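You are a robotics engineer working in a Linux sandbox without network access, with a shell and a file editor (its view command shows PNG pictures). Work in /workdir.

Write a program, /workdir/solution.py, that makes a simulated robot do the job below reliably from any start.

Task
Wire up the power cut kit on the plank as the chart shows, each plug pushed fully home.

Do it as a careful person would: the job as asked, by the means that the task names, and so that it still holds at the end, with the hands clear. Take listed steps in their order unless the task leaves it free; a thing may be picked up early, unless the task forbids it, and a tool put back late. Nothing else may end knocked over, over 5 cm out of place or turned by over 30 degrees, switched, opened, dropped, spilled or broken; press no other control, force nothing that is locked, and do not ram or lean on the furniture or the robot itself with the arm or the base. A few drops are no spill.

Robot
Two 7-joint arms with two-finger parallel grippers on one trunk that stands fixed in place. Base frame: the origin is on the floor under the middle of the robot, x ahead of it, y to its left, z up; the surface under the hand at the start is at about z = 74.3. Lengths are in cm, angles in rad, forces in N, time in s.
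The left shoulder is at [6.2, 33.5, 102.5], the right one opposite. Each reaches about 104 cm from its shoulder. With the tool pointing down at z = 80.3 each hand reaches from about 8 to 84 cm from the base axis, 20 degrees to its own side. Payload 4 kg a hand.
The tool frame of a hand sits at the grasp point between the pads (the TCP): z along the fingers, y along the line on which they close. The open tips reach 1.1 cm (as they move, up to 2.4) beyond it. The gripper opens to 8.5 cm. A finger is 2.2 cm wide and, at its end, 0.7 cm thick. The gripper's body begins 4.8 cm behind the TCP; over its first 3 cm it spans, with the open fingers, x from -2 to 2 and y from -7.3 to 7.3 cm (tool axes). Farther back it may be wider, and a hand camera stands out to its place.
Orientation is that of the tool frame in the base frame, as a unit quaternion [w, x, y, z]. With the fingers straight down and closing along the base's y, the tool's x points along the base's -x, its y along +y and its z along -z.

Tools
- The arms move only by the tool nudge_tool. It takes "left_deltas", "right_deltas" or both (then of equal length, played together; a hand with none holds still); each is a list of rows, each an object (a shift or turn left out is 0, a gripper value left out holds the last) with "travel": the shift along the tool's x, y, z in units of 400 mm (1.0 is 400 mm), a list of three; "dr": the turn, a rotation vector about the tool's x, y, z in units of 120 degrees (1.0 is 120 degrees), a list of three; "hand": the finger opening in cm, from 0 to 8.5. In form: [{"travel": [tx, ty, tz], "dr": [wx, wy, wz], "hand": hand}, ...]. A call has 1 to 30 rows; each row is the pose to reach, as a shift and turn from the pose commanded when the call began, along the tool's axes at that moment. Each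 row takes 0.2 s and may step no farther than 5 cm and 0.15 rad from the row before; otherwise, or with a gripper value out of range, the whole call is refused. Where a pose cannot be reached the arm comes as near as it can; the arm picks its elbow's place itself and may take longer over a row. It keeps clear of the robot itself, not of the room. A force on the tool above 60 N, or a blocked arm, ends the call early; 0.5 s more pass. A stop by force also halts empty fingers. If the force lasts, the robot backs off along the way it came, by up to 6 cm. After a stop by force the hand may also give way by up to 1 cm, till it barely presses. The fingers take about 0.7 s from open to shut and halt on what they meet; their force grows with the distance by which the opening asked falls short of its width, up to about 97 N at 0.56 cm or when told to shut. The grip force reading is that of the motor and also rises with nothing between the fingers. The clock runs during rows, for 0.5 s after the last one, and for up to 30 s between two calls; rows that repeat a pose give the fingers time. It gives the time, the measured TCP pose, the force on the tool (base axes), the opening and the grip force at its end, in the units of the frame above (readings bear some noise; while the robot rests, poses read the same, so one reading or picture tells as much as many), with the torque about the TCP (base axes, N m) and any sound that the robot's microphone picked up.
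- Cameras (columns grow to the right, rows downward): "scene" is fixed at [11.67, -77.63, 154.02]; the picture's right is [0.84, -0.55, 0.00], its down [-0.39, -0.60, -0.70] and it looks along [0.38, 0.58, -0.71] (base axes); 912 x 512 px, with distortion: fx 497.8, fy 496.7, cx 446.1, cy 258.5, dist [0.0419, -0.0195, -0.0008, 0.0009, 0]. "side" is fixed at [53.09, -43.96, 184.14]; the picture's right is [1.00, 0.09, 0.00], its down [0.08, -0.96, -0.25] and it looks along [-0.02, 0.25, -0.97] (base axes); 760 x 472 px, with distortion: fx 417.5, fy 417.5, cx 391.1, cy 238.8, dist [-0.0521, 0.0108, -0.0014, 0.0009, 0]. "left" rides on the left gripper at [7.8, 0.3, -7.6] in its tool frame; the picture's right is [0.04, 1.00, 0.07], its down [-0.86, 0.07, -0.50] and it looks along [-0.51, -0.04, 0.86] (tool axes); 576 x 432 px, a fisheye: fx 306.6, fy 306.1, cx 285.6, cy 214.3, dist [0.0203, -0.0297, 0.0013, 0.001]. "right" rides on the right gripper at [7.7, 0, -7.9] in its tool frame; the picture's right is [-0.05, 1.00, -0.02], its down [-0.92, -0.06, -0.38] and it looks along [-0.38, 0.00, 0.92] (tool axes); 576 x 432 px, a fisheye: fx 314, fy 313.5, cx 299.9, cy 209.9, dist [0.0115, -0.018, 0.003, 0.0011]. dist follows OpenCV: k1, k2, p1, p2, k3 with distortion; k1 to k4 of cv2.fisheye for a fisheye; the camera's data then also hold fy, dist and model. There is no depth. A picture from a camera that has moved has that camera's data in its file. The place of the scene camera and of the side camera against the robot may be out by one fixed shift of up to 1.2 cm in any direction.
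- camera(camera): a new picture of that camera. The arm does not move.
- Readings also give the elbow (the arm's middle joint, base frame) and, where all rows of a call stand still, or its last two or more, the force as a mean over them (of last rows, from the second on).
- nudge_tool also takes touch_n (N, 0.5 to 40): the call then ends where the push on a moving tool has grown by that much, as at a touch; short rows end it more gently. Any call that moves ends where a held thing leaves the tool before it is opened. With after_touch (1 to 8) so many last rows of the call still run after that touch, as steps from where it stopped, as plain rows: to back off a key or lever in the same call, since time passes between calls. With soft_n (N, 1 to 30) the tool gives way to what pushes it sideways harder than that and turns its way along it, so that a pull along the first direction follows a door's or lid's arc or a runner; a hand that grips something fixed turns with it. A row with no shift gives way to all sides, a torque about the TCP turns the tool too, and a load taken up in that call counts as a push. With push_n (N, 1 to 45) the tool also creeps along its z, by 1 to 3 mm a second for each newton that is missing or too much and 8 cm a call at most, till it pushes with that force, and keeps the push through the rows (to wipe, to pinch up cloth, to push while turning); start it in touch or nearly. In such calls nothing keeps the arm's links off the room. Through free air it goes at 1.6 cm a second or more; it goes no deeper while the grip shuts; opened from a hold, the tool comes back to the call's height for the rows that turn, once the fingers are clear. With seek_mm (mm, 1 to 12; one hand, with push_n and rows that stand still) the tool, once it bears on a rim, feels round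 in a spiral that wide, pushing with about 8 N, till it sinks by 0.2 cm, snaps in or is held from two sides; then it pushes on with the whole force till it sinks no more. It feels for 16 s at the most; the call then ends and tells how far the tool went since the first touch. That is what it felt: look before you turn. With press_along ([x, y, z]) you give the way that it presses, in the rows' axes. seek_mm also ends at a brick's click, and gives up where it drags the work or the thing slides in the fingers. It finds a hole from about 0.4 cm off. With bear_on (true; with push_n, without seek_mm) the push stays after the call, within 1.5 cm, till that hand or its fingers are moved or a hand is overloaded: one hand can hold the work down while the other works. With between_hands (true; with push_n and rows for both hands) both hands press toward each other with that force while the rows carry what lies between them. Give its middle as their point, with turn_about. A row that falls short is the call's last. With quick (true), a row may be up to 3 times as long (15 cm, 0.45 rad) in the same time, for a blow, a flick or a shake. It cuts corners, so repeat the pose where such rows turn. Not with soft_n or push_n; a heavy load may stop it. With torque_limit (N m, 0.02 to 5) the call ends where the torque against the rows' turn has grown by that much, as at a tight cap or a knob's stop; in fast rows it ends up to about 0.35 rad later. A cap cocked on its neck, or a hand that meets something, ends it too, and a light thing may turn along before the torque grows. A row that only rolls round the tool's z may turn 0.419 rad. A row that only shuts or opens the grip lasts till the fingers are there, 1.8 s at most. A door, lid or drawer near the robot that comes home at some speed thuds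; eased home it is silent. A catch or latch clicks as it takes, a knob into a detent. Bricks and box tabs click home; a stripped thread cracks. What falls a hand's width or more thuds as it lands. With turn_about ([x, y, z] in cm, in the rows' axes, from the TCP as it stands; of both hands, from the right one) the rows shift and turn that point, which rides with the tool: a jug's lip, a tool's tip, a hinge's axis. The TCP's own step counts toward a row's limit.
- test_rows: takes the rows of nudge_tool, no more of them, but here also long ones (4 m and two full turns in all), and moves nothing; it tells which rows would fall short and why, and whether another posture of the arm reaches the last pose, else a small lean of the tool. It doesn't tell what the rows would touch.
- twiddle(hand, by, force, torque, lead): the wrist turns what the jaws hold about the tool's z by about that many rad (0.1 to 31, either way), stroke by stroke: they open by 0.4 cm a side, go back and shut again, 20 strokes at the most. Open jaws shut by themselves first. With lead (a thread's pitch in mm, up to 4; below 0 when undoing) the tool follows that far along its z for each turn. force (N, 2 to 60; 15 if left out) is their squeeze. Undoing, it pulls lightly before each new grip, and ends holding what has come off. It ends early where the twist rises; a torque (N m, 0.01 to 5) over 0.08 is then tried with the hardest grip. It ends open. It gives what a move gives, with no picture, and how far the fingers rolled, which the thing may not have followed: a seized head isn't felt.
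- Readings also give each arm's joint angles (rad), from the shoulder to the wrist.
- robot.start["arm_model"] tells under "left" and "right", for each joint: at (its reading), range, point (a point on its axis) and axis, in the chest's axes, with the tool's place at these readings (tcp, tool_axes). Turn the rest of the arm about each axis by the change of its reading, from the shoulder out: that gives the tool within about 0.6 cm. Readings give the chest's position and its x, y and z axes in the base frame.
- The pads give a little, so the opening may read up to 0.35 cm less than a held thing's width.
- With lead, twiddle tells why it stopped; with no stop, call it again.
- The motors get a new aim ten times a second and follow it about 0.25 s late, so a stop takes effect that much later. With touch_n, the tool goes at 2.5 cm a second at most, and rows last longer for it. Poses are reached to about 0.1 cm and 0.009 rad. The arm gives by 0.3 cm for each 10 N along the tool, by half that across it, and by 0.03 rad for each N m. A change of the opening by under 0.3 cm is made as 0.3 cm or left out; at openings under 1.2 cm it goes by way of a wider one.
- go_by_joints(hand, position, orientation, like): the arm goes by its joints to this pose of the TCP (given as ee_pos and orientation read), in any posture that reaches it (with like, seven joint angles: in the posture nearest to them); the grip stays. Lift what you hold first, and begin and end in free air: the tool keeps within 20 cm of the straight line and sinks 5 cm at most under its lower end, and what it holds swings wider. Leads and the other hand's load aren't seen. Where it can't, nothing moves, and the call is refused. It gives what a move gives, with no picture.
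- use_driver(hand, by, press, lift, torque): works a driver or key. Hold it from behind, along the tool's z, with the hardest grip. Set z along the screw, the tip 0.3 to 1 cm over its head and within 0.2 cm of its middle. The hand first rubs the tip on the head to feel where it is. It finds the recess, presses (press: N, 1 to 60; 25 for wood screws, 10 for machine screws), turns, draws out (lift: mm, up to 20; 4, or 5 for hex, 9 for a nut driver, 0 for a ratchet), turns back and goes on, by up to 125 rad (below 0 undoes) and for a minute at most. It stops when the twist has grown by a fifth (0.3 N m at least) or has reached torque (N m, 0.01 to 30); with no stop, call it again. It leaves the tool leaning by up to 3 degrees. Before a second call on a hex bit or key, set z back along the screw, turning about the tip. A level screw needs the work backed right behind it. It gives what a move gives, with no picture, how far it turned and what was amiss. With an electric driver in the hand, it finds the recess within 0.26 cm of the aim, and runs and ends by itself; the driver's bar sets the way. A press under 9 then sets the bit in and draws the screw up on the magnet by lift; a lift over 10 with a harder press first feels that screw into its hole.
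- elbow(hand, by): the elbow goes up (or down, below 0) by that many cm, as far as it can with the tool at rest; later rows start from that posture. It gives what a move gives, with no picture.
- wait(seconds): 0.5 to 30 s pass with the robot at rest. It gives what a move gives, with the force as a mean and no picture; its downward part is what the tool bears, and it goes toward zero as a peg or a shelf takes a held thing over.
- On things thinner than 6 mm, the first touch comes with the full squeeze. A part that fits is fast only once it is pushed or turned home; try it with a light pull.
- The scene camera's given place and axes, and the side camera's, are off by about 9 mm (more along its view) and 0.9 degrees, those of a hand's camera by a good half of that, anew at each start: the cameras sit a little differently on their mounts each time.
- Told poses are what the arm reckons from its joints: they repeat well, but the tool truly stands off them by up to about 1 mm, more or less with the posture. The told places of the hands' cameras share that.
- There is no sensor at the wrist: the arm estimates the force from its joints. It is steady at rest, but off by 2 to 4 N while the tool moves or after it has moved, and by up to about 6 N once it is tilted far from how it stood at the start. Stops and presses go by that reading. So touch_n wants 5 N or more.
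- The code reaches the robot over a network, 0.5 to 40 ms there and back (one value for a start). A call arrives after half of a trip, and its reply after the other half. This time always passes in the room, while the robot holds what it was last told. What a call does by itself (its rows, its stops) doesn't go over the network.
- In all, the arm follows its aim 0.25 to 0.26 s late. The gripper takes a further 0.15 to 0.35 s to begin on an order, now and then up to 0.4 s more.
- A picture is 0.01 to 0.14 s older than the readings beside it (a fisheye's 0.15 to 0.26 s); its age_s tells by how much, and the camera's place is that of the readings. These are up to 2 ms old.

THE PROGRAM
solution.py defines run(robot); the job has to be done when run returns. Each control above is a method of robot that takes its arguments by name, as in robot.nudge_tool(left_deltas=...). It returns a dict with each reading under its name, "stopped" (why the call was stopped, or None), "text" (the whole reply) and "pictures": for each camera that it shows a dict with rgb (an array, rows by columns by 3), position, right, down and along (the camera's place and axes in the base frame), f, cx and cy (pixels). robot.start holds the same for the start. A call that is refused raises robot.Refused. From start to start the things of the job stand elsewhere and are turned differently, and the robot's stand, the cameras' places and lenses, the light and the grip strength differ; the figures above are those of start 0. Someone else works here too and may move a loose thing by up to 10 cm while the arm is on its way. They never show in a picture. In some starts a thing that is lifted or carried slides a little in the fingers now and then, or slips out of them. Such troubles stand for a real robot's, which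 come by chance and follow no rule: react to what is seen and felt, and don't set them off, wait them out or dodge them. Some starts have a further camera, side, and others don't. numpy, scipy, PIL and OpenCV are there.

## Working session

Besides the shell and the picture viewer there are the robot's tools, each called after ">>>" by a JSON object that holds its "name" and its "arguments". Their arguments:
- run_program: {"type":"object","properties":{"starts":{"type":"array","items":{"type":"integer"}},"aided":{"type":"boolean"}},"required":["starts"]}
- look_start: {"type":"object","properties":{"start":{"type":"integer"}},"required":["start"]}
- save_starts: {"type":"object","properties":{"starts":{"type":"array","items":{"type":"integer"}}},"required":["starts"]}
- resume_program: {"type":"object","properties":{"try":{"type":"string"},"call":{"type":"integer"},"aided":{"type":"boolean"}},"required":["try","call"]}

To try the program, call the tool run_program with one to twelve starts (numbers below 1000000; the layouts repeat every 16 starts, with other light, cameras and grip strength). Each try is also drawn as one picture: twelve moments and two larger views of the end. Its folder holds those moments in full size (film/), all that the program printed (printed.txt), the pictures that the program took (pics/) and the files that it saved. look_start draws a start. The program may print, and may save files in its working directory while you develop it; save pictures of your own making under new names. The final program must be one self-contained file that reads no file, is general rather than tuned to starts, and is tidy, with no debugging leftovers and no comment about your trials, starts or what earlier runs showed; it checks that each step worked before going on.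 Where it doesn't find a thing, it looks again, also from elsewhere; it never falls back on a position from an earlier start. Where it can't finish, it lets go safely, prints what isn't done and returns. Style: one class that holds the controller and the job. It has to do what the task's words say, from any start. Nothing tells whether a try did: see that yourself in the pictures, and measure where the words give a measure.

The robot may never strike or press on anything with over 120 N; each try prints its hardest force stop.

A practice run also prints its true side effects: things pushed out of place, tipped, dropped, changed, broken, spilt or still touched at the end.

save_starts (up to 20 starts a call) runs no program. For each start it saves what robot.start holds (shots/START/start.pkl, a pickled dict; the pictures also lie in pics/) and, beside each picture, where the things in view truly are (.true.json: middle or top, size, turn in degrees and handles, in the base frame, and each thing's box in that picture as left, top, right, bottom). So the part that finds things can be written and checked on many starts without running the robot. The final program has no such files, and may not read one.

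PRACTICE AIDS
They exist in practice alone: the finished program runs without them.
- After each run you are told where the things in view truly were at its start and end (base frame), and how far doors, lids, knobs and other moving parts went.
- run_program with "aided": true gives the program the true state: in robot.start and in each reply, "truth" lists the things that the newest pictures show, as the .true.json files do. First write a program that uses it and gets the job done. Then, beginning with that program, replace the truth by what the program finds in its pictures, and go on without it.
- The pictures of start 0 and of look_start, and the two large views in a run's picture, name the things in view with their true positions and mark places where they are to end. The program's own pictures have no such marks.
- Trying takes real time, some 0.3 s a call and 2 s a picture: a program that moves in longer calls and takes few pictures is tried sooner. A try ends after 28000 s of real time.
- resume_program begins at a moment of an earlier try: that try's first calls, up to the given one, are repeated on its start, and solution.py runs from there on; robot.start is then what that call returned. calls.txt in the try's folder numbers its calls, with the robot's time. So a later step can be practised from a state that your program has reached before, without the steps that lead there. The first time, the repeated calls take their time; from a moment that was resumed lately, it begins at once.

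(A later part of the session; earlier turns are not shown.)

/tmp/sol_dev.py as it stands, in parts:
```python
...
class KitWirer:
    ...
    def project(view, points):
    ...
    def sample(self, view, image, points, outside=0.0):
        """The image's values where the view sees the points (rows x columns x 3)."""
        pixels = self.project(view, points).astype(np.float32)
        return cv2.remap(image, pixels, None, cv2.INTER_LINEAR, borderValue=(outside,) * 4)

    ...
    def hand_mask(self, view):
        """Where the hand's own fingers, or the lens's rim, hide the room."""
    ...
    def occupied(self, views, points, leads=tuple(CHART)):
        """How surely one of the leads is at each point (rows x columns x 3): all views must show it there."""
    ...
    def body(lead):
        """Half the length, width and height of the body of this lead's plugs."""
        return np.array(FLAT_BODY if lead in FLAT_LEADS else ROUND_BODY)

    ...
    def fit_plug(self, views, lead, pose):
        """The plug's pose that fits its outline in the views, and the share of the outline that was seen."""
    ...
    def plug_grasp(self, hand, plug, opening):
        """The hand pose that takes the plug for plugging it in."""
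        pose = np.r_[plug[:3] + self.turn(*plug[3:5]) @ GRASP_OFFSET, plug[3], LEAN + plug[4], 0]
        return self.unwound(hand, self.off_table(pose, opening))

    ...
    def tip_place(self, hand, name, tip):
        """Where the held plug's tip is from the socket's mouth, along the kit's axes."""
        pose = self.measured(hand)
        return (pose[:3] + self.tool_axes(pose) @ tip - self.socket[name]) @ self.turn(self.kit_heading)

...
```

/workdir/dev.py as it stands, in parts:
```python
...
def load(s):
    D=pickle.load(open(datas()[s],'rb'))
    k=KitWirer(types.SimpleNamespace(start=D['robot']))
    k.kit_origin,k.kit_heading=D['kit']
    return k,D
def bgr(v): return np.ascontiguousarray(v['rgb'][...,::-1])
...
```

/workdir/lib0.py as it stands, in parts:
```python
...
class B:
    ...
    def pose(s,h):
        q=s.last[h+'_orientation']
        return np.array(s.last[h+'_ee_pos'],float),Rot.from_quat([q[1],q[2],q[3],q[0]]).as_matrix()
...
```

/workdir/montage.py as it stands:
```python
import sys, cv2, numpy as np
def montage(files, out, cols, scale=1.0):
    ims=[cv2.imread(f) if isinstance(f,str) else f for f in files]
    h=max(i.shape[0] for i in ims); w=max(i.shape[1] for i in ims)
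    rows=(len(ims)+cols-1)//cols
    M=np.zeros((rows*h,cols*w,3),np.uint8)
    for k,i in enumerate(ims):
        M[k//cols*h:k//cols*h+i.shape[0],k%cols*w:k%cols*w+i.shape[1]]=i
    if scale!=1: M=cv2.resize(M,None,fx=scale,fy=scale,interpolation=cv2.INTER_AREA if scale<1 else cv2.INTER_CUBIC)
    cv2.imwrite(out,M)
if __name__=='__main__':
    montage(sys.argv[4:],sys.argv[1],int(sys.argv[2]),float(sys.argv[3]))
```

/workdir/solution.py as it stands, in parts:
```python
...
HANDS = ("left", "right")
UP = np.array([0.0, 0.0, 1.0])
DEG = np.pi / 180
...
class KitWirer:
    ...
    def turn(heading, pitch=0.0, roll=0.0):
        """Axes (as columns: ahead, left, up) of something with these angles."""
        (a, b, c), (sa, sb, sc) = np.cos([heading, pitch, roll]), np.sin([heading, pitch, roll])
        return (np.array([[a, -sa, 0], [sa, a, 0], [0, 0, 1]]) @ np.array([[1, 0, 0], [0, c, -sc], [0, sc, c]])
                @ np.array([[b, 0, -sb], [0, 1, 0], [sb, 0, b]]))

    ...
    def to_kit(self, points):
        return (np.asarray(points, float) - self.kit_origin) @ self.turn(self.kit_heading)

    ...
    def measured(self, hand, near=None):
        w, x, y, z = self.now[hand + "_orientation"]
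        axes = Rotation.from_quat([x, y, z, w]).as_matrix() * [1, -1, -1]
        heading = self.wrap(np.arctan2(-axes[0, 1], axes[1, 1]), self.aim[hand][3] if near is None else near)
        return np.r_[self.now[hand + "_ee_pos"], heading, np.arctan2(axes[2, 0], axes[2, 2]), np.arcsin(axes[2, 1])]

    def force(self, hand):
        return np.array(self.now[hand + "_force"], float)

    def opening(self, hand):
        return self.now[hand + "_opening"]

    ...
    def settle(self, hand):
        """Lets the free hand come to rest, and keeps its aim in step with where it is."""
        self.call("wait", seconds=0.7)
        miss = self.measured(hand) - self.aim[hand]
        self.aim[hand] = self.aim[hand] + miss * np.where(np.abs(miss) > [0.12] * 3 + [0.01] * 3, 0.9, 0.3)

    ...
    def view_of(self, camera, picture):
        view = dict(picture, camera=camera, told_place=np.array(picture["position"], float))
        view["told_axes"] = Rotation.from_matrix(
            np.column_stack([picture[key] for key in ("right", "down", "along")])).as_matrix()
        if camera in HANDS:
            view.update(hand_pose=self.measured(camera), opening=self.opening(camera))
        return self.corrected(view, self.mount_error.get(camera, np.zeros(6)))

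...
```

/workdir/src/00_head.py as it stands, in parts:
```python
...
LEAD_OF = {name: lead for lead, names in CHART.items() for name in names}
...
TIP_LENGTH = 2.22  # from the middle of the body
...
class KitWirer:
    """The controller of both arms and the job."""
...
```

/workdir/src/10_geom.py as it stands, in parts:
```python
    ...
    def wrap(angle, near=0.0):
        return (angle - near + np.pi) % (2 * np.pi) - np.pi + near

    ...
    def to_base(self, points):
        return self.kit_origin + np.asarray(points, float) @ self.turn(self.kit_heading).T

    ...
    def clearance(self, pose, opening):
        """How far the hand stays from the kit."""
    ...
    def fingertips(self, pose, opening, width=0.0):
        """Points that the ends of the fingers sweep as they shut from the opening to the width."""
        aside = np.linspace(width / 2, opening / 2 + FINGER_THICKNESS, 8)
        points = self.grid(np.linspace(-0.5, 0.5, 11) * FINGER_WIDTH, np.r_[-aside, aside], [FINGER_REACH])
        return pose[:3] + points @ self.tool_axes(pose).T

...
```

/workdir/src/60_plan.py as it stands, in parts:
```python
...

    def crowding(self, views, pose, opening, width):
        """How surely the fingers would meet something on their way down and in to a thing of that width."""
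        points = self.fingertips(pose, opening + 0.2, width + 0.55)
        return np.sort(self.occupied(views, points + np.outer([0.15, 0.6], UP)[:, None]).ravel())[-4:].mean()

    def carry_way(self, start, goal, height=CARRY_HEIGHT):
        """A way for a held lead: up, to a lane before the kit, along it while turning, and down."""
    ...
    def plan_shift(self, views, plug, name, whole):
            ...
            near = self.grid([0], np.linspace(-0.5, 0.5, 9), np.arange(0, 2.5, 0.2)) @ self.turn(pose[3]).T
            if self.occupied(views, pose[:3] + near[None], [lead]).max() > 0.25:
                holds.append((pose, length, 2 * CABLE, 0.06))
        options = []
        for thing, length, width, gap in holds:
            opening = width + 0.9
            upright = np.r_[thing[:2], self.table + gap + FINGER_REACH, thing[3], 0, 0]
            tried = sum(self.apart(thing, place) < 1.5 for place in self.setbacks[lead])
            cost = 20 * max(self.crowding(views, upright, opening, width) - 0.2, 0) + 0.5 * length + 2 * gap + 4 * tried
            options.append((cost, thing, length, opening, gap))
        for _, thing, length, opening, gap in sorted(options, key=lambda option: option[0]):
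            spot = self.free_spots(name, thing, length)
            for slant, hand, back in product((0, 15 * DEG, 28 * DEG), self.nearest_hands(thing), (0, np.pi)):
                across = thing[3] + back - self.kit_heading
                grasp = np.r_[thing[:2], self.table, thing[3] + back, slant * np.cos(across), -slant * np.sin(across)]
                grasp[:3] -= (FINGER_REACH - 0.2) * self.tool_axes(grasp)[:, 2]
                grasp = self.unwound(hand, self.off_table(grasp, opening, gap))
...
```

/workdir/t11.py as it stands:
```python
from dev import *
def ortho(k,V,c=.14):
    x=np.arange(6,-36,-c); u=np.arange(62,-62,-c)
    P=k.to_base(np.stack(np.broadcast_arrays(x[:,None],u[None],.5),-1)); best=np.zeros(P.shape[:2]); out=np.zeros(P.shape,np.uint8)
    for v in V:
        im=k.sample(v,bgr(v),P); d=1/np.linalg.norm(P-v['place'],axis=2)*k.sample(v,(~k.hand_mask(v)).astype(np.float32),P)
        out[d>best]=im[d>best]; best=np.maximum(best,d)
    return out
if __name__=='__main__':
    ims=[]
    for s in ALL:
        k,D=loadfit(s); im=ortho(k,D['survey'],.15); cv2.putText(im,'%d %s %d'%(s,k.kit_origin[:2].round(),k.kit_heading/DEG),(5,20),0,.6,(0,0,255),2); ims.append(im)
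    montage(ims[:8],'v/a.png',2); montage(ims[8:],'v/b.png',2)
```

View /workdir/v/a.png

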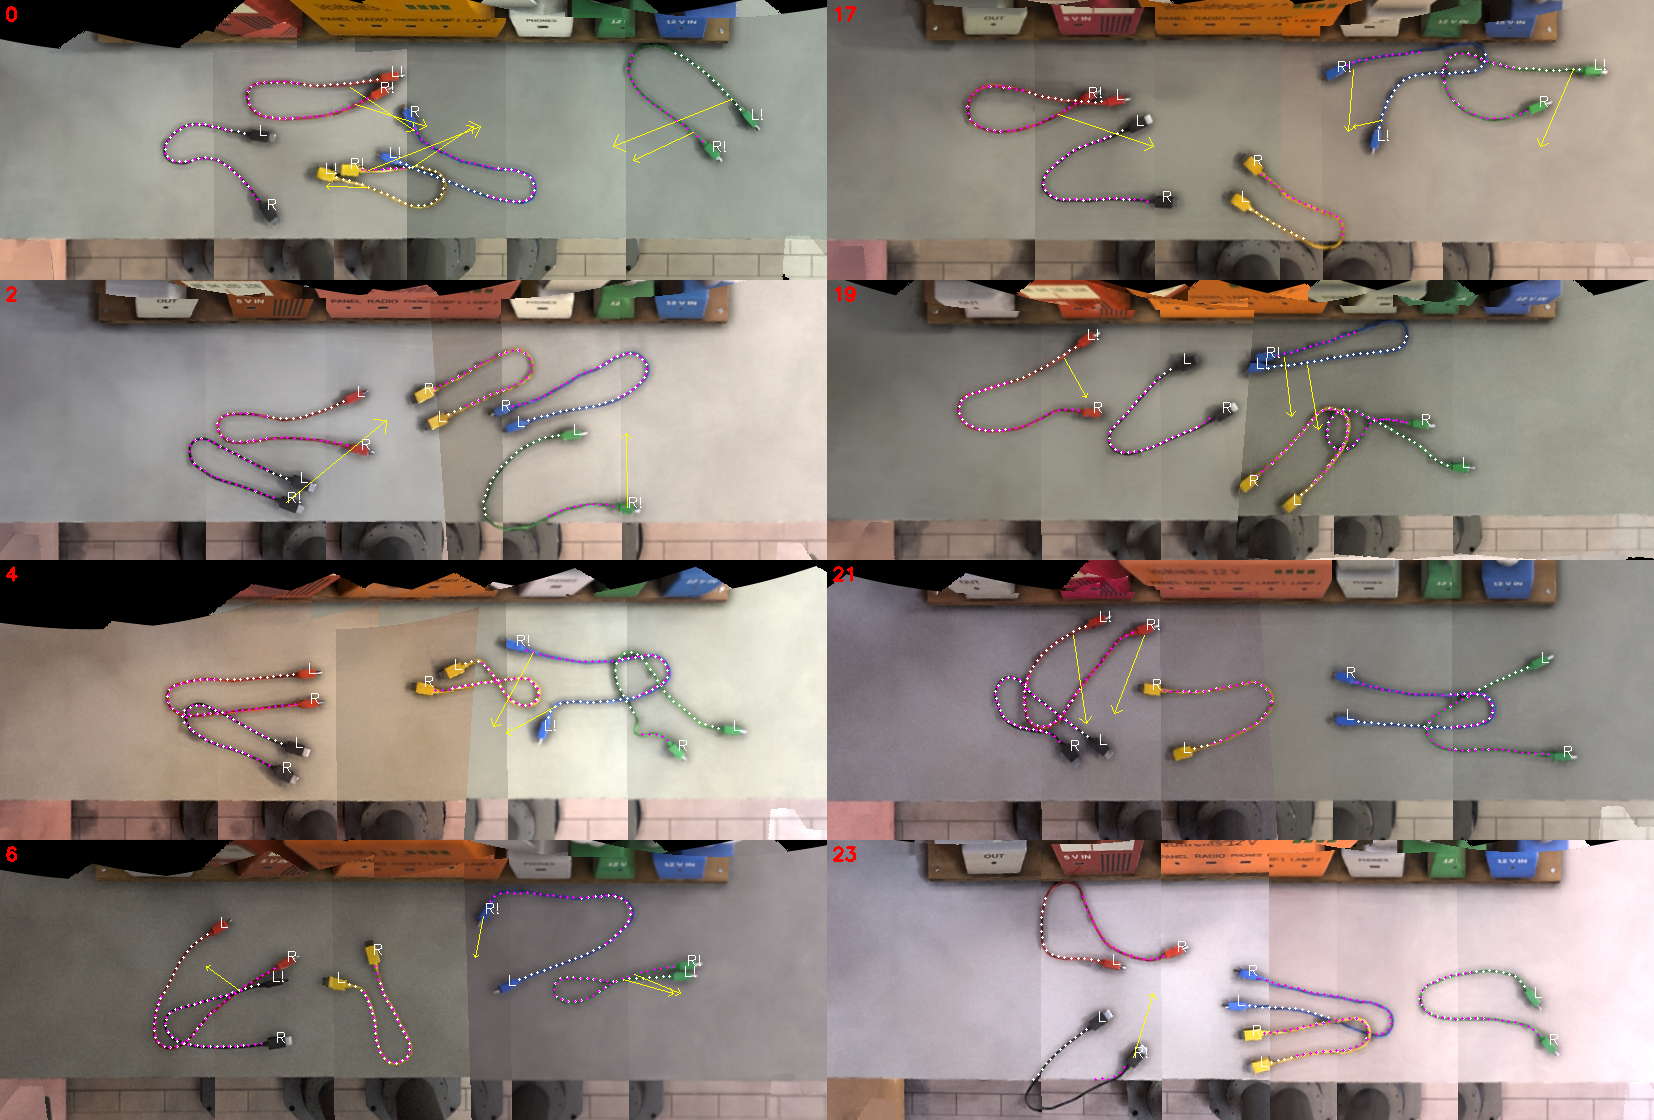

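```bash
cd /workdir; df -h . | tail -1; ls runs/010_start0/pics | head -12; ls runs/010_start0/pics | wc -l; du -sh runs/010_start0
cat > ed.py <<'E'
def sub(f,a,b,n=1):
    f='/workdir/src/'+f; s=open(f).read(); assert a in s,(f,a); open(f,'w').write(s.replace(a,b) if n==0 else s.replace(a,b,n))
def redo(f,name,new):
    "replace a method"
    import re
    f='/workdir/src/'+f; s=open(f).read(); m=re.search(r'(    @staticmethod\n)?    def %s\(.*?\n(?=\n    (def|@|#)|\n*\Z|\n\ndef )'%name,s,re.S); assert m,name
    open(f,'w').write(s[:m.start()]+new+s[m.end()+(0 if new else 1):])
E
python3 - <<'E'
from ed import *
redo('60_plan.py','crowding','''    def crowding(self, views, pose, opening, width):
        """How surely the fingers would meet something on their way down and in to a thing of that width."""
        blur = 0.03 * min((np.linalg.norm(view["place"] - pose[:3]) for view in views), default=0)
        points = self.fingertips(pose, opening + 0.2, width + blur)
        return np.sort(self.occupied(views, points + np.outer([0.15, 0.6], UP)[:, None]).ravel())[-4:].mean()
''')
sub('60_plan.py','20 * max(self.crowding(views, upright, opening, width) - 0.2, 0)','20 * max(self.crowding(views, upright, opening, width) - 0.3, 0)')
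E
cat > src/devrun.py <<'E'

import pickle, time
np.set_printoptions(precision=2,suppress=True,linewidth=200)
class Dev(KitWirer):
    def __init__(k,robot):
        k.LOG=open('log.txt','w'); k.D={'start':{a:b for a,b in robot.start.items()},'ev':[]}; k.S=[]; k.T=[]; k.name=None
        super().__init__(robot)
    def log(k,*a): print(*a,file=k.LOG,flush=True)
    def kp(k,p): return np.r_[k.to_kit(p[:3]),(p[3]-k.kit_heading)/DEG,p[4:]/DEG] if k.kit_origin is not None else p
    def call(k,c,**kw):
        r=super().call(c,**kw); h=kw.get('hand') or ('left' if 'left_deltas' in kw else 'right')
        if c!='wait':
            k.log('  ',c[:5],h[0],k.kp(k.measured(h)),k.force(h),k.opening(h),k.now['clock'],kw.get('push_n',''),(k.now['stopped'] or '')[:90],k.now.get('heard') or '')
            if k.now['stopped'] and not kw.get('push_n') and not kw.get('touch_n'): k.S.append('[STOP %s]'%k.now['stopped'][28:60])
        if k.now.get('heard') and 'snap' not in str(k.now['heard']): k.S.append('[%s]'%k.now['heard'])
        return r
    def look(k,c):
        if c in HANDS: k.settle(c)
        r=k.robot.camera(camera=c); v=k.view_of(c,r['pictures'][c]); v['truth']=k.T=[t for t in r.get('truth',[]) if t['name'].endswith('plug')]
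        v['jpg']=cv2.imencode('.png',v['rgb'])[1]; return v
    def ev(k,kind,views,*a): k.D['ev'].append((kind,[{x:y for x,y in v.items() if x not in('rgb','leads')} for v in views],*a))
    def near(k,p,lead):
        T=[t for t in k.T if t['name'].startswith(lead)]
        if not T: return None
        t=min(T,key=lambda t:np.linalg.norm(np.array(t['centre'])-p[:3])); return np.r_[t['centre'],(t['yaw']+90)*DEG,(t['tilt']-90)*DEG,0]
    def survey(k):
        super().survey(); k.ev('survey',k.views,set(k.plugged))
    def work_on(k,m,e,n):
        k.name=n; k.log('=====',len([1 for x in k.D['ev'] if x[0]=='survey'])-1,n,round(m,2),k.kp(e)); k.S.append(' '+n.replace(' ','')[:5]+':'); super().work_on(m,e,n)
    def measure_plug(k,V,lead,g):
        p=super().measure_plug(V,lead,g); t=k.near(g,lead); k.ev('close',V,lead,g,p)
        k.log('FIT',len(V),None if p is None else k.kp(p),'true',None if t is None else k.kp(t))
        if p is None: k.S.append('nofit,')
        return p
    def plan_shift(k,V,p,n,w):
        r=super().plan_shift(V,p,n,w); k.ev('shift',V,n,p,w,r); k.log('SHIFT',r and (r[0],k.kp(r[1]),r[2],k.kp(r[3]))); k.S.append('shift,' if r else 'noplan,'); return r
    def take(k,h,g):
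        r=super().take(h,g); k.log('TAKE',round(r,2),k.opening(h))
        if r>.2 or k.opening(h)<.1: k.S.append('take%.1f/%.1f,'%(r,k.opening(h)))
        return r
    def carry(k,h,g):
        r=super().carry(h,g)
        if not r: k.S.append('carryX(%s),'%(k.now['stopped'] or '')[28:50])
        return r
    def rock(k,h,tip,push,a):
        super().rock(h,tip,push,a); k.log('ROCK',push,k.tip_place(h,k.name,tip)); k.S.append('%d,'%push)
    def insert(k,h,n,tip):
        if 'truth' in k.robot.start:
            v=k.look(h); t=k.near(k.aim[h],LEAD_OF[n]); k.ev('held',[v],n,tip)
            if t is not None: k.log('HELD',n,'tip err',(t[:3]+TIP_LENGTH*k.turn(*t[3:5])[:,0]-k.socket[n])@k.turn(k.kit_heading)-k.tip_place(h,n,tip),k.kp(t)[3:5])
        r=super().insert(h,n,tip); k.S.append('ok' if r else 'FAIL,'); return r
    def seat_gap(k,v,n):
        g=super().seat_gap(v,n); t=k.near(k.socket[n],LEAD_OF[n]); k.ev('seat',[v],n,g)
        k.log('SEAT',n,g and round(g,2),None if t is None else (t[:3]-k.socket[n])@k.turn(k.kit_heading)); return g
ROUNDS=26
def run(robot):
    t0=time.time(); k=Dev(robot)
    try: k.run()
    finally:
        k.D['state']={a:getattr(k,a,None) for a in ('kit_heading','table','kit_origin','mount_error','socket','sightings')}
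        pickle.dump(k.D,open('data.pkl','wb')); print(''.join(k.S),round(time.time()-t0))
E
cat src/[0-9]*.py src/devrun.py > solution.py; python3 -c "import solution"; python3 t13.py | cut -c1-260 | head -5
```

```text
/dev/vda        252G  3.6G   78G   5% /
000_left.json
000_left.png
000_right.json
000_right.png
000_scene.json
000_scene.png
000_side.json
000_side.png
008_left.json
008_left.png
012_left.json
012_left.png
218
109M	runs/010_start0
0 2.5 next RADIO | solar panel cl0.0 cr1.00 ('r', [2.0, 15.0]) 0.1s; PANEL cl3.9 cr0.95 ('r', [0.0, 0.0]) 0.2s; phone dock cl13.1 cr0.41 ('r', [0.0, 0.0]) 0.1s; LAMP 1 cl1.8 cr0.73 ('r', [0.0, 0.0]) 0.1s; LAMP 2 cl12.9 cr0.46 ('r', [0.0, 0.0]) 0.1s;
17 1.9 next RADIO | PANEL cl5.1 cr1.00 ('l', [0.0, 0.0]) 0.1s; LAMP 2 cl3.2 cr0.49 ('l', [0.0, 0.0]) 0.1s; blue lamp cl-2.5 cr0.03 ('l', [-7.0, -13.0]) 0.1s;
2 1.9 next radio |
19 1.9 next phone dock | solar panel cl-0.1 cr0.30 ('l', [8.0, 13.0]) 0.1s; LAMP 2 cl0.5 cr1.00 ('r', [-2.0, -15.0]) 0.1s; blue lamp cl-1.7 cr1.00 ('r', [-3.0, -15.0]) 0.1s;
4 1.9 next RADIO |
```

>>> {"name": "run_program", "arguments": {"starts": [0,2,6,27,14,29], "aided": true}}

```text
start 0: the program ran to its end; ended at 1932 s after 976 calls; force stops 0; side effects: none; picture: runs/013_start0/film.png
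truly, at the start (base frame, cm): red lead middle [59.0, 4.6, 74.6]; red plug middle [58.2, -6.4, 74.9], turned -161.0 degrees; red plug middle [60.3, -8.2, 74.9], turned -178.0 degrees; black lead middle [53.1, 20.3, 74.6]; black plug middle [43.0, 12.8, 74.8], turned 119.0 degrees; black plug middle [54.5, 12.3, 74.8], turned 163.0 degrees; yellow lead middle [43.9, -7.4, 74.6]; yellow plug middle [47.3, 3.5, 74.8], turned -25.0 degrees; yellow plug middle [47.4, -0.3, 74.8], turned -13.0 degrees; green lead middle [52.8, -50.4, 74.6]; green plug middle [42.1, -54.4, 74.9], turned 125.0 degrees; green plug middle [46.1, -60.6, 74.9], turned 123.0 degrees; blue lead middle [43.9, -18.3, 74.6]; blue plug middle [48.3, -6.3, 74.9], turned -31.0 degrees; blue plug middle [53.9, -10.2, 74.9], turned -73.0 degrees
truly, at the end (base frame, cm): red lead middle [59.5, 4.5, 74.6]; red plug middle [58.5, -6.8, 74.9], turned -172.0 degrees; red plug middle [60.3, -8.2, 74.9], turned -178.0 degrees; black lead middle [51.4, -8.7, 75.8]; black plug middle [52.3, -2.2, 75.1], turned -50.0 degrees; black plug middle [53.3, -13.9, 74.8], turned 79.0 degrees; yellow lead middle [55.3, -21.3, 77.6]; yellow plug middle [63.8, -12.6, 79.0], turned -94.0 degrees; yellow plug middle [60.9, -31.7, 79.0], turned 79.0 degrees; green lead middle [47.9, -24.2, 75.7]; green plug middle [43.0, -41.9, 74.9], turned 163.0 degrees; green plug middle [63.3, -17.0, 79.0], turned -99.0 degrees; blue lead middle [44.9, -18.0, 74.7]; blue plug middle [53.7, -20.9, 74.9], turned -46.0 degrees; blue plug middle [52.4, -28.0, 75.0], turned -131.0 degrees
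Not done: the red lead is not plugged into solar panel.
Not done: the black lead is not plugged into radio.
Not done: the red lead is not plugged into PANEL.
Not done: the black lead is not plugged into RADIO.
Not done: the blue lead is not plugged into LAMP 2.
Not done: the green lead is not plugged into green lamp.
Not done: the blue lead is not plugged into blue lamp.
 RADIO:18,18,27,36,FAIL, bluel:shift, bluel:shift, PHONE:shift, PHONE:18,ok phone:shift, phone:18,18,27,36,FAIL,carryX(d): the force on the t), phone:shift, phone:shift, phone:shift, phone:18,ok RADIO:18,18,18,18,FAIL, LAMP2:shift, RADIO:shift, RADIO: solar:shift,take0.1/0.0, solar:shift,take0.0/0.0, solar:shift,take0.0/0.0, solar:shift,take0.0/0.0, bluel:shift,take-0.0/0.0, RADIO:shift, LAMP1:shift, LAMP1:shift, LAMP1:shift, LAMP1:shift, LAMP1:18,27,ok 2068

start 2: the program ran to its end; ended at 1826 s after 957 calls; force stops 0; side effects: none; picture: runs/013_start2/film.png
truly, at the start (base frame, cm): red lead middle [59.1, 5.4, 73.6]; red plug middle [53.0, -5.7, 73.9], turned 152.0 degrees; red plug middle [60.8, -6.8, 73.9], turned -169.0 degrees; black lead middle [54.9, 13.5, 73.5]; black plug middle [47.7, 6.8, 73.8], turned 145.0 degrees; black plug middle [50.3, 4.3, 73.8], turned 147.0 degrees; yellow lead middle [58.5, -27.0, 73.5]; yellow plug middle [54.3, -17.8, 73.8], turned 12.0 degrees; yellow plug middle [58.6, -16.9, 73.8], turned 12.0 degrees; green lead middle [40.4, -28.8, 73.6]; green plug middle [35.0, -42.2, 73.9], turned 157.0 degrees; green plug middle [47.5, -36.9, 73.9], turned 172.0 degrees; blue lead middle [53.4, -40.8, 73.5]; blue plug middle [50.7, -29.0, 73.9], turned 5.0 degrees; blue plug middle [53.5, -27.4, 73.9], turned 1.0 degrees
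truly, at the end (base frame, cm): red lead middle [65.1, 7.1, 75.6]; red plug middle [70.6, -8.9, 78.0], turned -105.0 degrees; red plug middle [77.6, 18.6, 78.0], turned -103.0 degrees; black lead middle [63.8, -1.9, 75.7]; black plug middle [69.5, -13.3, 78.0], turned -105.0 degrees; black plug middle [74.2, 5.6, 77.9], turned -104.0 degrees; yellow lead middle [60.2, -26.1, 76.1]; yellow plug middle [68.4, -17.7, 78.0], turned -103.0 degrees; yellow plug middle [63.7, -36.6, 78.0], turned -105.0 degrees; green lead middle [55.9, -31.9, 75.3]; green plug middle [61.1, -46.8, 78.0], turned -104.0 degrees; green plug middle [67.3, -22.1, 78.0], turned -103.0 degrees; blue lead middle [56.8, -40.1, 77.2]; blue plug middle [66.2, -26.5, 78.0], turned -104.0 degrees; blue plug middle [58.7, -56.5, 78.0], turned -149.0 degrees
 radio:shift, green:18,ok LAMP1:shift, LAMP1:18,ok solar:18,ok PANEL:18,ok RADIO:18,ok radio:18,ok phone:shift, phone:18,ok PHONE:shift, PHONE:18,ok bluel:shift, bluel:shift, bluel:shift, bluel:shift, bluel:shift,[thud] bluel:shift, bluel:shift, bluel:shift, bluel:18,ok LAMP2:shift, LAMP2:shift, LAMP2:shift, LAMP2:shift, LAMP2:18,ok 1820

start 6: the program ran to its end; ended at 1631 s after 920 calls; force stops 0; side effects: none; picture: runs/013_start6/film.png
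truly, at the start (base frame, cm): red lead middle [50.9, 41.0, 75.1]; red plug middle [56.7, 27.6, 75.4], turned -149.0 degrees; red plug middle [61.8, 37.7, 75.4], turned -146.0 degrees; black lead middle [47.5, 38.7, 75.1]; black plug middle [44.7, 28.8, 75.2], turned -170.0 degrees; black plug middle [53.7, 29.3, 75.6], turned -145.0 degrees; yellow lead middle [48.1, 12.5, 75.0]; yellow plug middle [53.8, 19.9, 75.2], turned -8.0 degrees; yellow plug middle [58.2, 14.6, 75.2], turned -74.0 degrees; green lead middle [54.8, -21.1, 75.1]; green plug middle [57.6, -32.6, 75.4], turned -171.0 degrees; green plug middle [56.0, -31.9, 75.4], turned -176.0 degrees; blue lead middle [63.7, -15.1, 75.0]; blue plug middle [54.0, -5.7, 75.4], turned 24.0 degrees; blue plug middle [64.8, -2.1, 75.4], turned 62.0 degrees
truly, at the end (base frame, cm): red lead middle [44.7, 39.0, 76.2]; red plug middle [53.7, 29.2, 75.4], turned 18.0 degrees; red plug middle [56.3, 44.8, 75.4], turned 138.0 degrees; black lead middle [60.1, 23.0, 77.6]; black plug middle [68.1, 13.1, 79.5], turned -90.0 degrees; black plug middle [67.8, 32.7, 79.5], turned -89.0 degrees; yellow lead middle [61.3, -3.4, 77.0]; yellow plug middle [68.2, 8.5, 79.5], turned -88.0 degrees; yellow plug middle [68.5, -11.0, 79.5], turned -86.0 degrees; green lead middle [51.8, -19.5, 75.1]; green plug middle [59.6, -28.1, 75.5], turned -124.0 degrees; green plug middle [57.7, -28.6, 75.4], turned -150.0 degrees; blue lead middle [61.7, -13.4, 77.3]; blue plug middle [68.4, -0.5, 79.5], turned -90.0 degrees; blue plug middle [68.9, -31.4, 79.4], turned -89.0 degrees
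Not done: the red lead is not plugged into solar panel.
Not done: the red lead is not plugged into PANEL.
Not done: the green lead is not plugged into LAMP 1.
Not done: the green lead is not plugged into green lamp.
 RADIO:18,ok radio:shift, radio: radio:shift,take0.1/0.0, radio:shift,take-0.0/0.1, radio:shift,take0.0/0.0, radio:shift, radio:18,ok solar:shift, PANEL:shift, PANEL:shift, phone:18,ok PHONE:18,ok PANEL:shift, LAMP2:18,ok bluel:shift,take3.3/0.0, bluel:shift,take-0.0/0.0, bluel:shift,take0.0/0.0, bluel:shift,take3.2/0.0, bluel:shift,take-0.0/0.0, bluel:shift,take0.9/0.0, bluel:shift, bluel:18,ok solar:shift, green:shift, green:shift, 1543

start 27: the program ran to its end; ended at 1727 s after 939 calls; force stops 0; side effects: none; picture: runs/013_start27/film.png
truly, at the start (base frame, cm): red lead middle [56.5, 30.7, 75.2]; red plug middle [59.4, 17.7, 75.5], turned -171.0 degrees; red plug middle [61.3, 21.4, 75.5], turned 180.0 degrees; black lead middle [47.1, 23.7, 75.2]; black plug middle [41.0, 14.0, 75.4], turned 179.0 degrees; black plug middle [55.3, 14.7, 75.4], turned -154.0 degrees; yellow lead middle [47.3, -3.9, 75.2]; yellow plug middle [54.0, 4.2, 75.4], turned -52.0 degrees; yellow plug middle [54.2, 1.8, 75.4], turned -31.0 degrees; green lead middle [47.9, -34.6, 75.5]; green plug middle [37.5, -38.0, 75.6], turned 142.0 degrees; green plug middle [42.7, -45.6, 75.5], turned 129.0 degrees; blue lead middle [52.0, -25.5, 75.3]; blue plug middle [58.2, -13.5, 75.5], turned -24.0 degrees; blue plug middle [56.0, -14.7, 75.5], turned -29.0 degrees
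truly, at the end (base frame, cm): red lead middle [60.1, 23.1, 77.0]; red plug middle [66.5, 6.6, 79.5], turned -98.0 degrees; red plug middle [70.1, 35.0, 79.4], turned -97.0 degrees; black lead middle [59.0, 12.9, 77.4]; black plug middle [66.0, 2.2, 79.5], turned -99.0 degrees; black plug middle [68.4, 21.6, 79.5], turned -96.0 degrees; yellow lead middle [47.3, -4.0, 75.2]; yellow plug middle [54.0, 4.2, 75.4], turned -49.0 degrees; yellow plug middle [54.2, 1.8, 75.4], turned -31.0 degrees; green lead middle [56.3, -19.6, 78.9]; green plug middle [61.7, -31.9, 79.5], turned -99.0 degrees; green plug middle [64.8, -6.6, 79.5], turned -93.0 degrees; blue lead middle [52.0, -32.7, 77.5]; blue plug middle [43.4, -22.2, 75.5], turned 19.0 degrees; blue plug middle [60.4, -41.8, 79.5], turned -98.0 degrees
Not done: the yellow lead is not plugged into PHONES.
Not done: the blue lead is not plugged into LAMP 2.
Not done: the yellow lead is not plugged into phone dock.
 green:shift, RADIO:18,27,ok radio:shift, radio:18,27,ok solar:shift, PANEL:18,27,ok solar:shift, solar:shift, solar:shift, solar:shift, solar:shift, solar:shift, solar:shift, solar:shift, solar:18,27,ok green:18,27,ok LAMP1:18,27,ok LAMP2:shift, bluel:18,27,ok LAMP2:shift, LAMP2:shift,carryX(d): the force on the t), LAMP2:shift,take1.1/0.0, LAMP2:shift,carryX(): the force on the to), LAMP2:shift,carryX(): the force on the to), LAMP2:shift,[thud] LAMP2:shift, 1879

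start 14: the program ran to its end; ended at 1672 s after 946 calls; force stops 0; side effects: none; picture: runs/013_start14/film.png
truly, at the start (base frame, cm): red lead middle [55.9, 35.4, 75.0]; red plug middle [54.5, 22.5, 75.3], turned -168.0 degrees; red plug middle [64.3, 25.2, 75.3], turned -162.0 degrees; black lead middle [59.7, 21.7, 75.0]; black plug middle [57.3, 11.7, 75.2], turned 179.0 degrees; black plug middle [61.7, 11.7, 75.2], turned 179.0 degrees; yellow lead middle [40.3, -2.6, 75.1]; yellow plug middle [45.1, 2.5, 75.2], turned -2.0 degrees; yellow plug middle [43.2, 7.6, 75.2], turned -7.0 degrees; green lead middle [55.5, -19.4, 75.1]; green plug middle [47.0, -27.6, 75.3], turned 129.0 degrees; green plug middle [47.1, -25.4, 75.3], turned 148.0 degrees; blue lead middle [63.8, -18.9, 75.0]; blue plug middle [62.3, -7.9, 75.3], turned 20.0 degrees; blue plug middle [64.6, -5.1, 75.3], turned 11.0 degrees
truly, at the end (base frame, cm): red lead middle [58.3, 29.3, 78.1]; red plug middle [66.5, 16.6, 79.5], turned -88.0 degrees; red plug middle [65.6, 45.0, 79.5], turned 171.0 degrees; black lead middle [58.5, 23.3, 77.9]; black plug middle [66.6, 12.0, 79.5], turned -88.0 degrees; black plug middle [66.0, 31.6, 79.5], turned -89.0 degrees; yellow lead middle [63.9, -3.2, 78.1]; yellow plug middle [67.4, -12.0, 79.5], turned -89.0 degrees; yellow plug middle [66.8, 7.4, 79.5], turned -88.0 degrees; green lead middle [62.1, -9.1, 78.3]; green plug middle [66.9, 2.9, 79.5], turned 92.0 degrees; green plug middle [67.7, -22.5, 79.5], turned 91.0 degrees; blue lead middle [64.2, -19.0, 75.0]; blue plug middle [62.1, -7.9, 75.3], turned 20.0 degrees; blue plug middle [66.6, -5.1, 75.3], turned -3.0 degrees
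Not done: the blue lead is not plugged into LAMP 2.
Not done: the blue lead is not plugged into blue lamp.
 PHONE:18,ok phone:shift, phone:18,ok PANEL:shift, PANEL:shift, PANEL:shift, RADIO:18,ok radio:shift, radio:shift, radio:shift, radio:18,ok PANEL:shift, PANEL:18,ok solar:shift, solar:shift, solar:shift, solar:18,ok bluel:shift,take-0.0/0.0, bluel:shift,take-0.0/0.0, bluel:shift,take-0.0/0.0, bluel:nofit,shift,take-0.0/0.0, LAMP1:shift, green:shift, green:18,ok LAMP1:18,ok LAMP2:shift,take0.9/0.0, 1516

start 29: the program ran to its end; ended at 1739 s after 925 calls; force stops 0; side effects: none; picture: runs/013_start29/film.png
truly, at the start (base frame, cm): red lead middle [58.8, 14.5, 74.9]; red plug middle [57.2, 1.7, 75.2], turned 152.0 degrees; red plug middle [60.9, 4.5, 75.2], turned -153.0 degrees; black lead middle [64.5, 33.1, 74.8]; black plug middle [54.4, 32.5, 75.1], turned 76.0 degrees; black plug middle [57.1, 29.3, 75.1], turned 72.0 degrees; yellow lead middle [50.1, -11.7, 74.8]; yellow plug middle [43.9, -4.1, 75.1], turned 16.0 degrees; yellow plug middle [51.7, -0.5, 75.1], turned 1.0 degrees; green lead middle [56.7, -39.5, 75.3]; green plug middle [48.7, -44.5, 75.2], turned 144.0 degrees; green plug middle [53.0, -52.9, 75.2], turned 156.0 degrees; blue lead middle [61.3, -30.4, 77.5]; blue plug middle [55.8, -21.4, 75.2], turned 26.0 degrees; blue plug middle [57.4, -17.7, 75.2], turned 34.0 degrees
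truly, at the end (base frame, cm): red lead middle [55.9, 9.0, 75.7]; red plug middle [69.8, 6.2, 79.1], turned -101.0 degrees; red plug middle [50.3, -2.1, 75.2], turned -178.0 degrees; black lead middle [64.5, 33.1, 74.8]; black plug middle [54.4, 32.5, 75.1], turned 77.0 degrees; black plug middle [57.1, 29.3, 75.1], turned 74.0 degrees; yellow lead middle [61.3, -11.6, 78.1]; yellow plug middle [68.2, -2.3, 79.2], turned -100.0 degrees; yellow plug middle [64.6, -21.4, 79.2], turned -101.0 degrees; green lead middle [56.2, -19.2, 77.8]; green plug middle [62.4, -31.8, 79.3], turned -99.0 degrees; green plug middle [67.4, -6.6, 79.1], turned -98.0 degrees; blue lead middle [50.8, -14.3, 75.5]; blue plug middle [66.6, -10.7, 79.1], turned -101.0 degrees; blue plug middle [52.0, -30.7, 75.2], turned -123.0 degrees
Not done: the red lead is not plugged into solar panel.
Not done: the black lead is not plugged into radio.
Not done: the black lead is not plugged into RADIO.
Not done: the blue lead is not plugged into blue lamp.
 PHONE:shift, PANEL:shift, LAMP2:shift, LAMP2:shift, LAMP2:18,ok bluel:shift, bluel:shift,take0.1/0.1, bluel:shift, bluel:shift, PHONE:shift,take0.5/0.0, PHONE:18,ok phone:shift, phone:18,ok bluel:shift, bluel:shift, bluel:shift, LAMP1:18,ok green:18,ok solar:shift, PANEL:shift, bluel:shift,carryX(): the force on the to), PANEL:18,ok solar:shift, solar:shift, solar:shift, solar:shift, 1677
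```

```bash
cd /workdir; cat >> dev.py <<'E'
def loadrun(d):
    D=pickle.load(open('runs/%s/data.pkl'%d,'rb')); k=KitWirer(types.SimpleNamespace(start=D['start'])); k.__dict__.update(D['state'])
    for e in D['ev']:
        for v in e[1]:
            if 'rgb' not in v: v['rgb']=cv2.imdecode(v['jpg'],1)
    return k,D['ev']
def runs(*n): return [os.path.basename(os.path.dirname(f)) for a in n for f in sorted(glob.glob('runs/%03d_*/data.pkl'%a))]
def near(v,p,lead):
    T=[t for t in v['truth'] if t['name'].startswith(lead)]
    if not T: return None
    t=min(T,key=lambda t:np.linalg.norm(np.array(t['centre'])-p[:3])); return np.r_[t['centre'],(t['yaw']+90)*DEG,(t['tilt']-90)*DEG,0]
def kp(k,p): return np.r_[k.to_kit(p[:3]),(p[3]-k.kit_heading)/DEG,p[4:]/DEG]
def ortho(k,V,c=.14,U=(62,-62)):
    x=np.arange(6,-36,-c); u=np.arange(U[0],U[1],-c)
    P=k.to_base(np.stack(np.broadcast_arrays(x[:,None],u[None],.5),-1)); best=np.zeros(P.shape[:2]); out=np.zeros(P.shape,np.uint8)
    for v in V:
        im=k.sample(v,bgr(v),P); d=1/np.linalg.norm(P-v['place'],axis=2)*k.sample(v,(~k.hand_mask(v)).astype(np.float32),P)
        out[d>best]=im[d>best]; best=np.maximum(best,d)
    return out
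def crop(k,v,p,r=50,z=2):
    c=k.project(v,p[:3]); im=cv2.resize(cv2.getRectSubPix(bgr(v),(2*r,2*r),tuple(map(float,c))),None,fx=z,fy=z,interpolation=cv2.INTER_CUBIC)
    return im,lambda P:((k.project(v,P)-c+r)*z).astype(int)
E
cat > t14.py <<'E'
from dev import *
import sys
E={}; ims=[]
for d in runs(int(sys.argv[1])):
    k,ev=loadrun(d); out=''; n=-1
    for e in ev:
        if e[0]=='survey': n+=1
        if e[0]=='close' and e[4] is not None:
            _,V,l,g,p=e; t=near(V[-1],g,l); q,sc=k.fit_plug(V,l,g)
            E.setdefault((l,len(V)),[]).append(np.r_[(q-t)[:3]@k.turn(q[3]),k.wrap(q[3]-t[3])/DEG,(q[4]-t[4])/DEG,q[5]/DEG,sc])
        if e[0]=='shift':
            _,V,name,p,w,r=e; w=2*k.body(LEAD_OF[name])[1]; g=k.plug_grasp('left',p,w); cl,cr=k.clearance(g,w+1),k.crowding(V,g,w+.5,w)
            out+=' %d:%s%s%s'%(n,'cl%.1f'%cl if cl<.5 else '','cr%.2f'%cr if cr>.4 else '','p%d'%(p[4]/DEG) if abs(p[4])>.3 else '')
            if cr>.4:
                row=[]
                for v in V:
                    im,pr=crop(k,v,p,40,1.6); row.append(im)
                    for P in pr(k.fingertips(g,w+.7,w+.55)[::3]+.15*UP): im[min(P[1],127),min(P[0],127)]=255
                im=np.hstack(row); cv2.putText(im,'%s/%d %.2f'%(d[9:],n,cr),(2,12),0,.4,(0,255,255),1); ims.append(im)
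    print(d,out)
for l,e in sorted(E.items()): print(l,len(e),np.median(e,0),np.median(np.abs(e-np.median(e,0)),0)*1.5)
montage(ims[:48],'v/a.png',6)
E
python3 t14.py 13
```

```text
013_start0  1:cr0.63 2:cr0.57 3:cr0.78 5: 7:cr0.94 8:cr0.97 9: 12:cr1.00 13: 15:cl-0.3cr1.00 16:cl-0.2cr1.00 17:cl-0.3cr1.00 18:cl-0.3cr1.00 19:cr1.00 20: 21:cr0.51 22:cr0.91 23:cr0.58 24:cr0.53
013_start14  1:cr0.65 3:cr0.41 4:cr0.53 5:cr0.72 7:cr1.20 8:cr0.71 9:cr0.49 11:cr0.63 13:cl-0.5cr1.00 14:p-23 15:cr0.42 17:cl-2.3cr1.00 18:cl-2.3cr1.00 19:cl-2.3cr1.00 20:cl-2.3cr0.64 21:cr1.20 22:cr0.42 25:cl-2.3
013_start2  0:cr0.55 2:cr0.60 8:cr0.52 10: 12:cr0.53 13:cr0.52p-24 14:p-26 15:cr0.85 16:p-20 17:cr1.00p-22 18:p-25 19:cr0.50 21:cr0.47 22:cr1.06 23:cr0.68 24:cr0.78
013_start27  0:cr0.41 2: 4:cr0.85 6:cr1.00 7:cr0.68 8:cr0.59 9:cr0.41 10:cr0.44 11:cr0.48 12:cr0.52 13:cl-0.2cr0.50p-25 17:cr1.20 19:cl-0.9cr0.42p-23 20:cr0.41p-39 21: 22:cr0.50p-32 23:p-25 24:cr1.19 25:cr0.77
013_start29  0: 1:cr0.74 2:cr1.00 3:cr0.48 5:cr0.77 6:cr0.93 7:cr0.95 8:cr0.93 9:cr0.40 11:cr1.00 13:cr1.16 14:cr0.91 15:cr0.70 18:cr0.70 19:cr0.47 20:cr0.96 22:cr0.67 23:cr0.58 24:cr0.43 25:cr0.42
013_start6  1:cr1.00 3: 4: 5: 6:cr0.44 8:cr0.57 9:cr0.88 10:cr0.84 13:cr0.85 15:cl-3.1 16:cl-3.1 17:cl-3.1 18:cl-3.0 19:cl-3.0 20:cl-3.0 21:cl-2.9 23:cr0.70 24:cr1.00 25:cr1.00
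('black', 2) 24 [-0.06  0.09 -0.05 -0.6  -0.05  1.57  0.8 ] [ 0.04  0.13  0.17  2.63  1.66 29.72  0.14]
('black', 3) 12 [-0.08  0.01 -0.   -0.22 -0.26 -0.66  0.81] [0.06 0.09 0.09 0.83 1.43 4.77 0.12]
('blue', 2) 49 [-0.01 -0.02  0.04 -0.22 -1.15 -2.95  0.9 ] [ 0.04  0.05  0.1   1.83  1.59 16.24  0.06]
('blue', 3) 6 [-0.02 -0.03  0.02 -0.94 -1.94  2.58  0.89] [0.02 0.04 0.05 0.8  1.4  8.08 0.05]
('green', 2) 19 [ 0.04  0.02  0.04 -0.06 -1.62 -4.85  0.92] [0.06 0.04 0.04 0.86 1.28 4.   0.03]
('green', 3) 9 [-0.04  0.    0.    0.45 -1.81 -5.82  0.9 ] [0.04 0.04 0.08 1.36 0.58 2.08 0.04]
('red', 2) 39 [ 0.02  0.    0.08  0.16 -1.31 -6.33  0.88] [ 0.05  0.06  0.11  1.14  1.21 11.69  0.04]
('red', 3) 7 [-0.02  0.06  0.04  0.06 -1.21 -3.24  0.84] [0.05 0.03 0.06 0.26 0.99 7.59 0.05]
('yellow', 2) 22 [ 0.02 -0.01  0.06  0.12 -0.26  1.14  0.89] [ 0.05  0.08  0.1   1.34  1.12 38.11  0.06]
('yellow', 3) 11 [-0.01 -0.    0.04  0.24 -1.48  0.12  0.83] [0.05 0.06 0.11 0.42 1.18 7.45 0.04]
```

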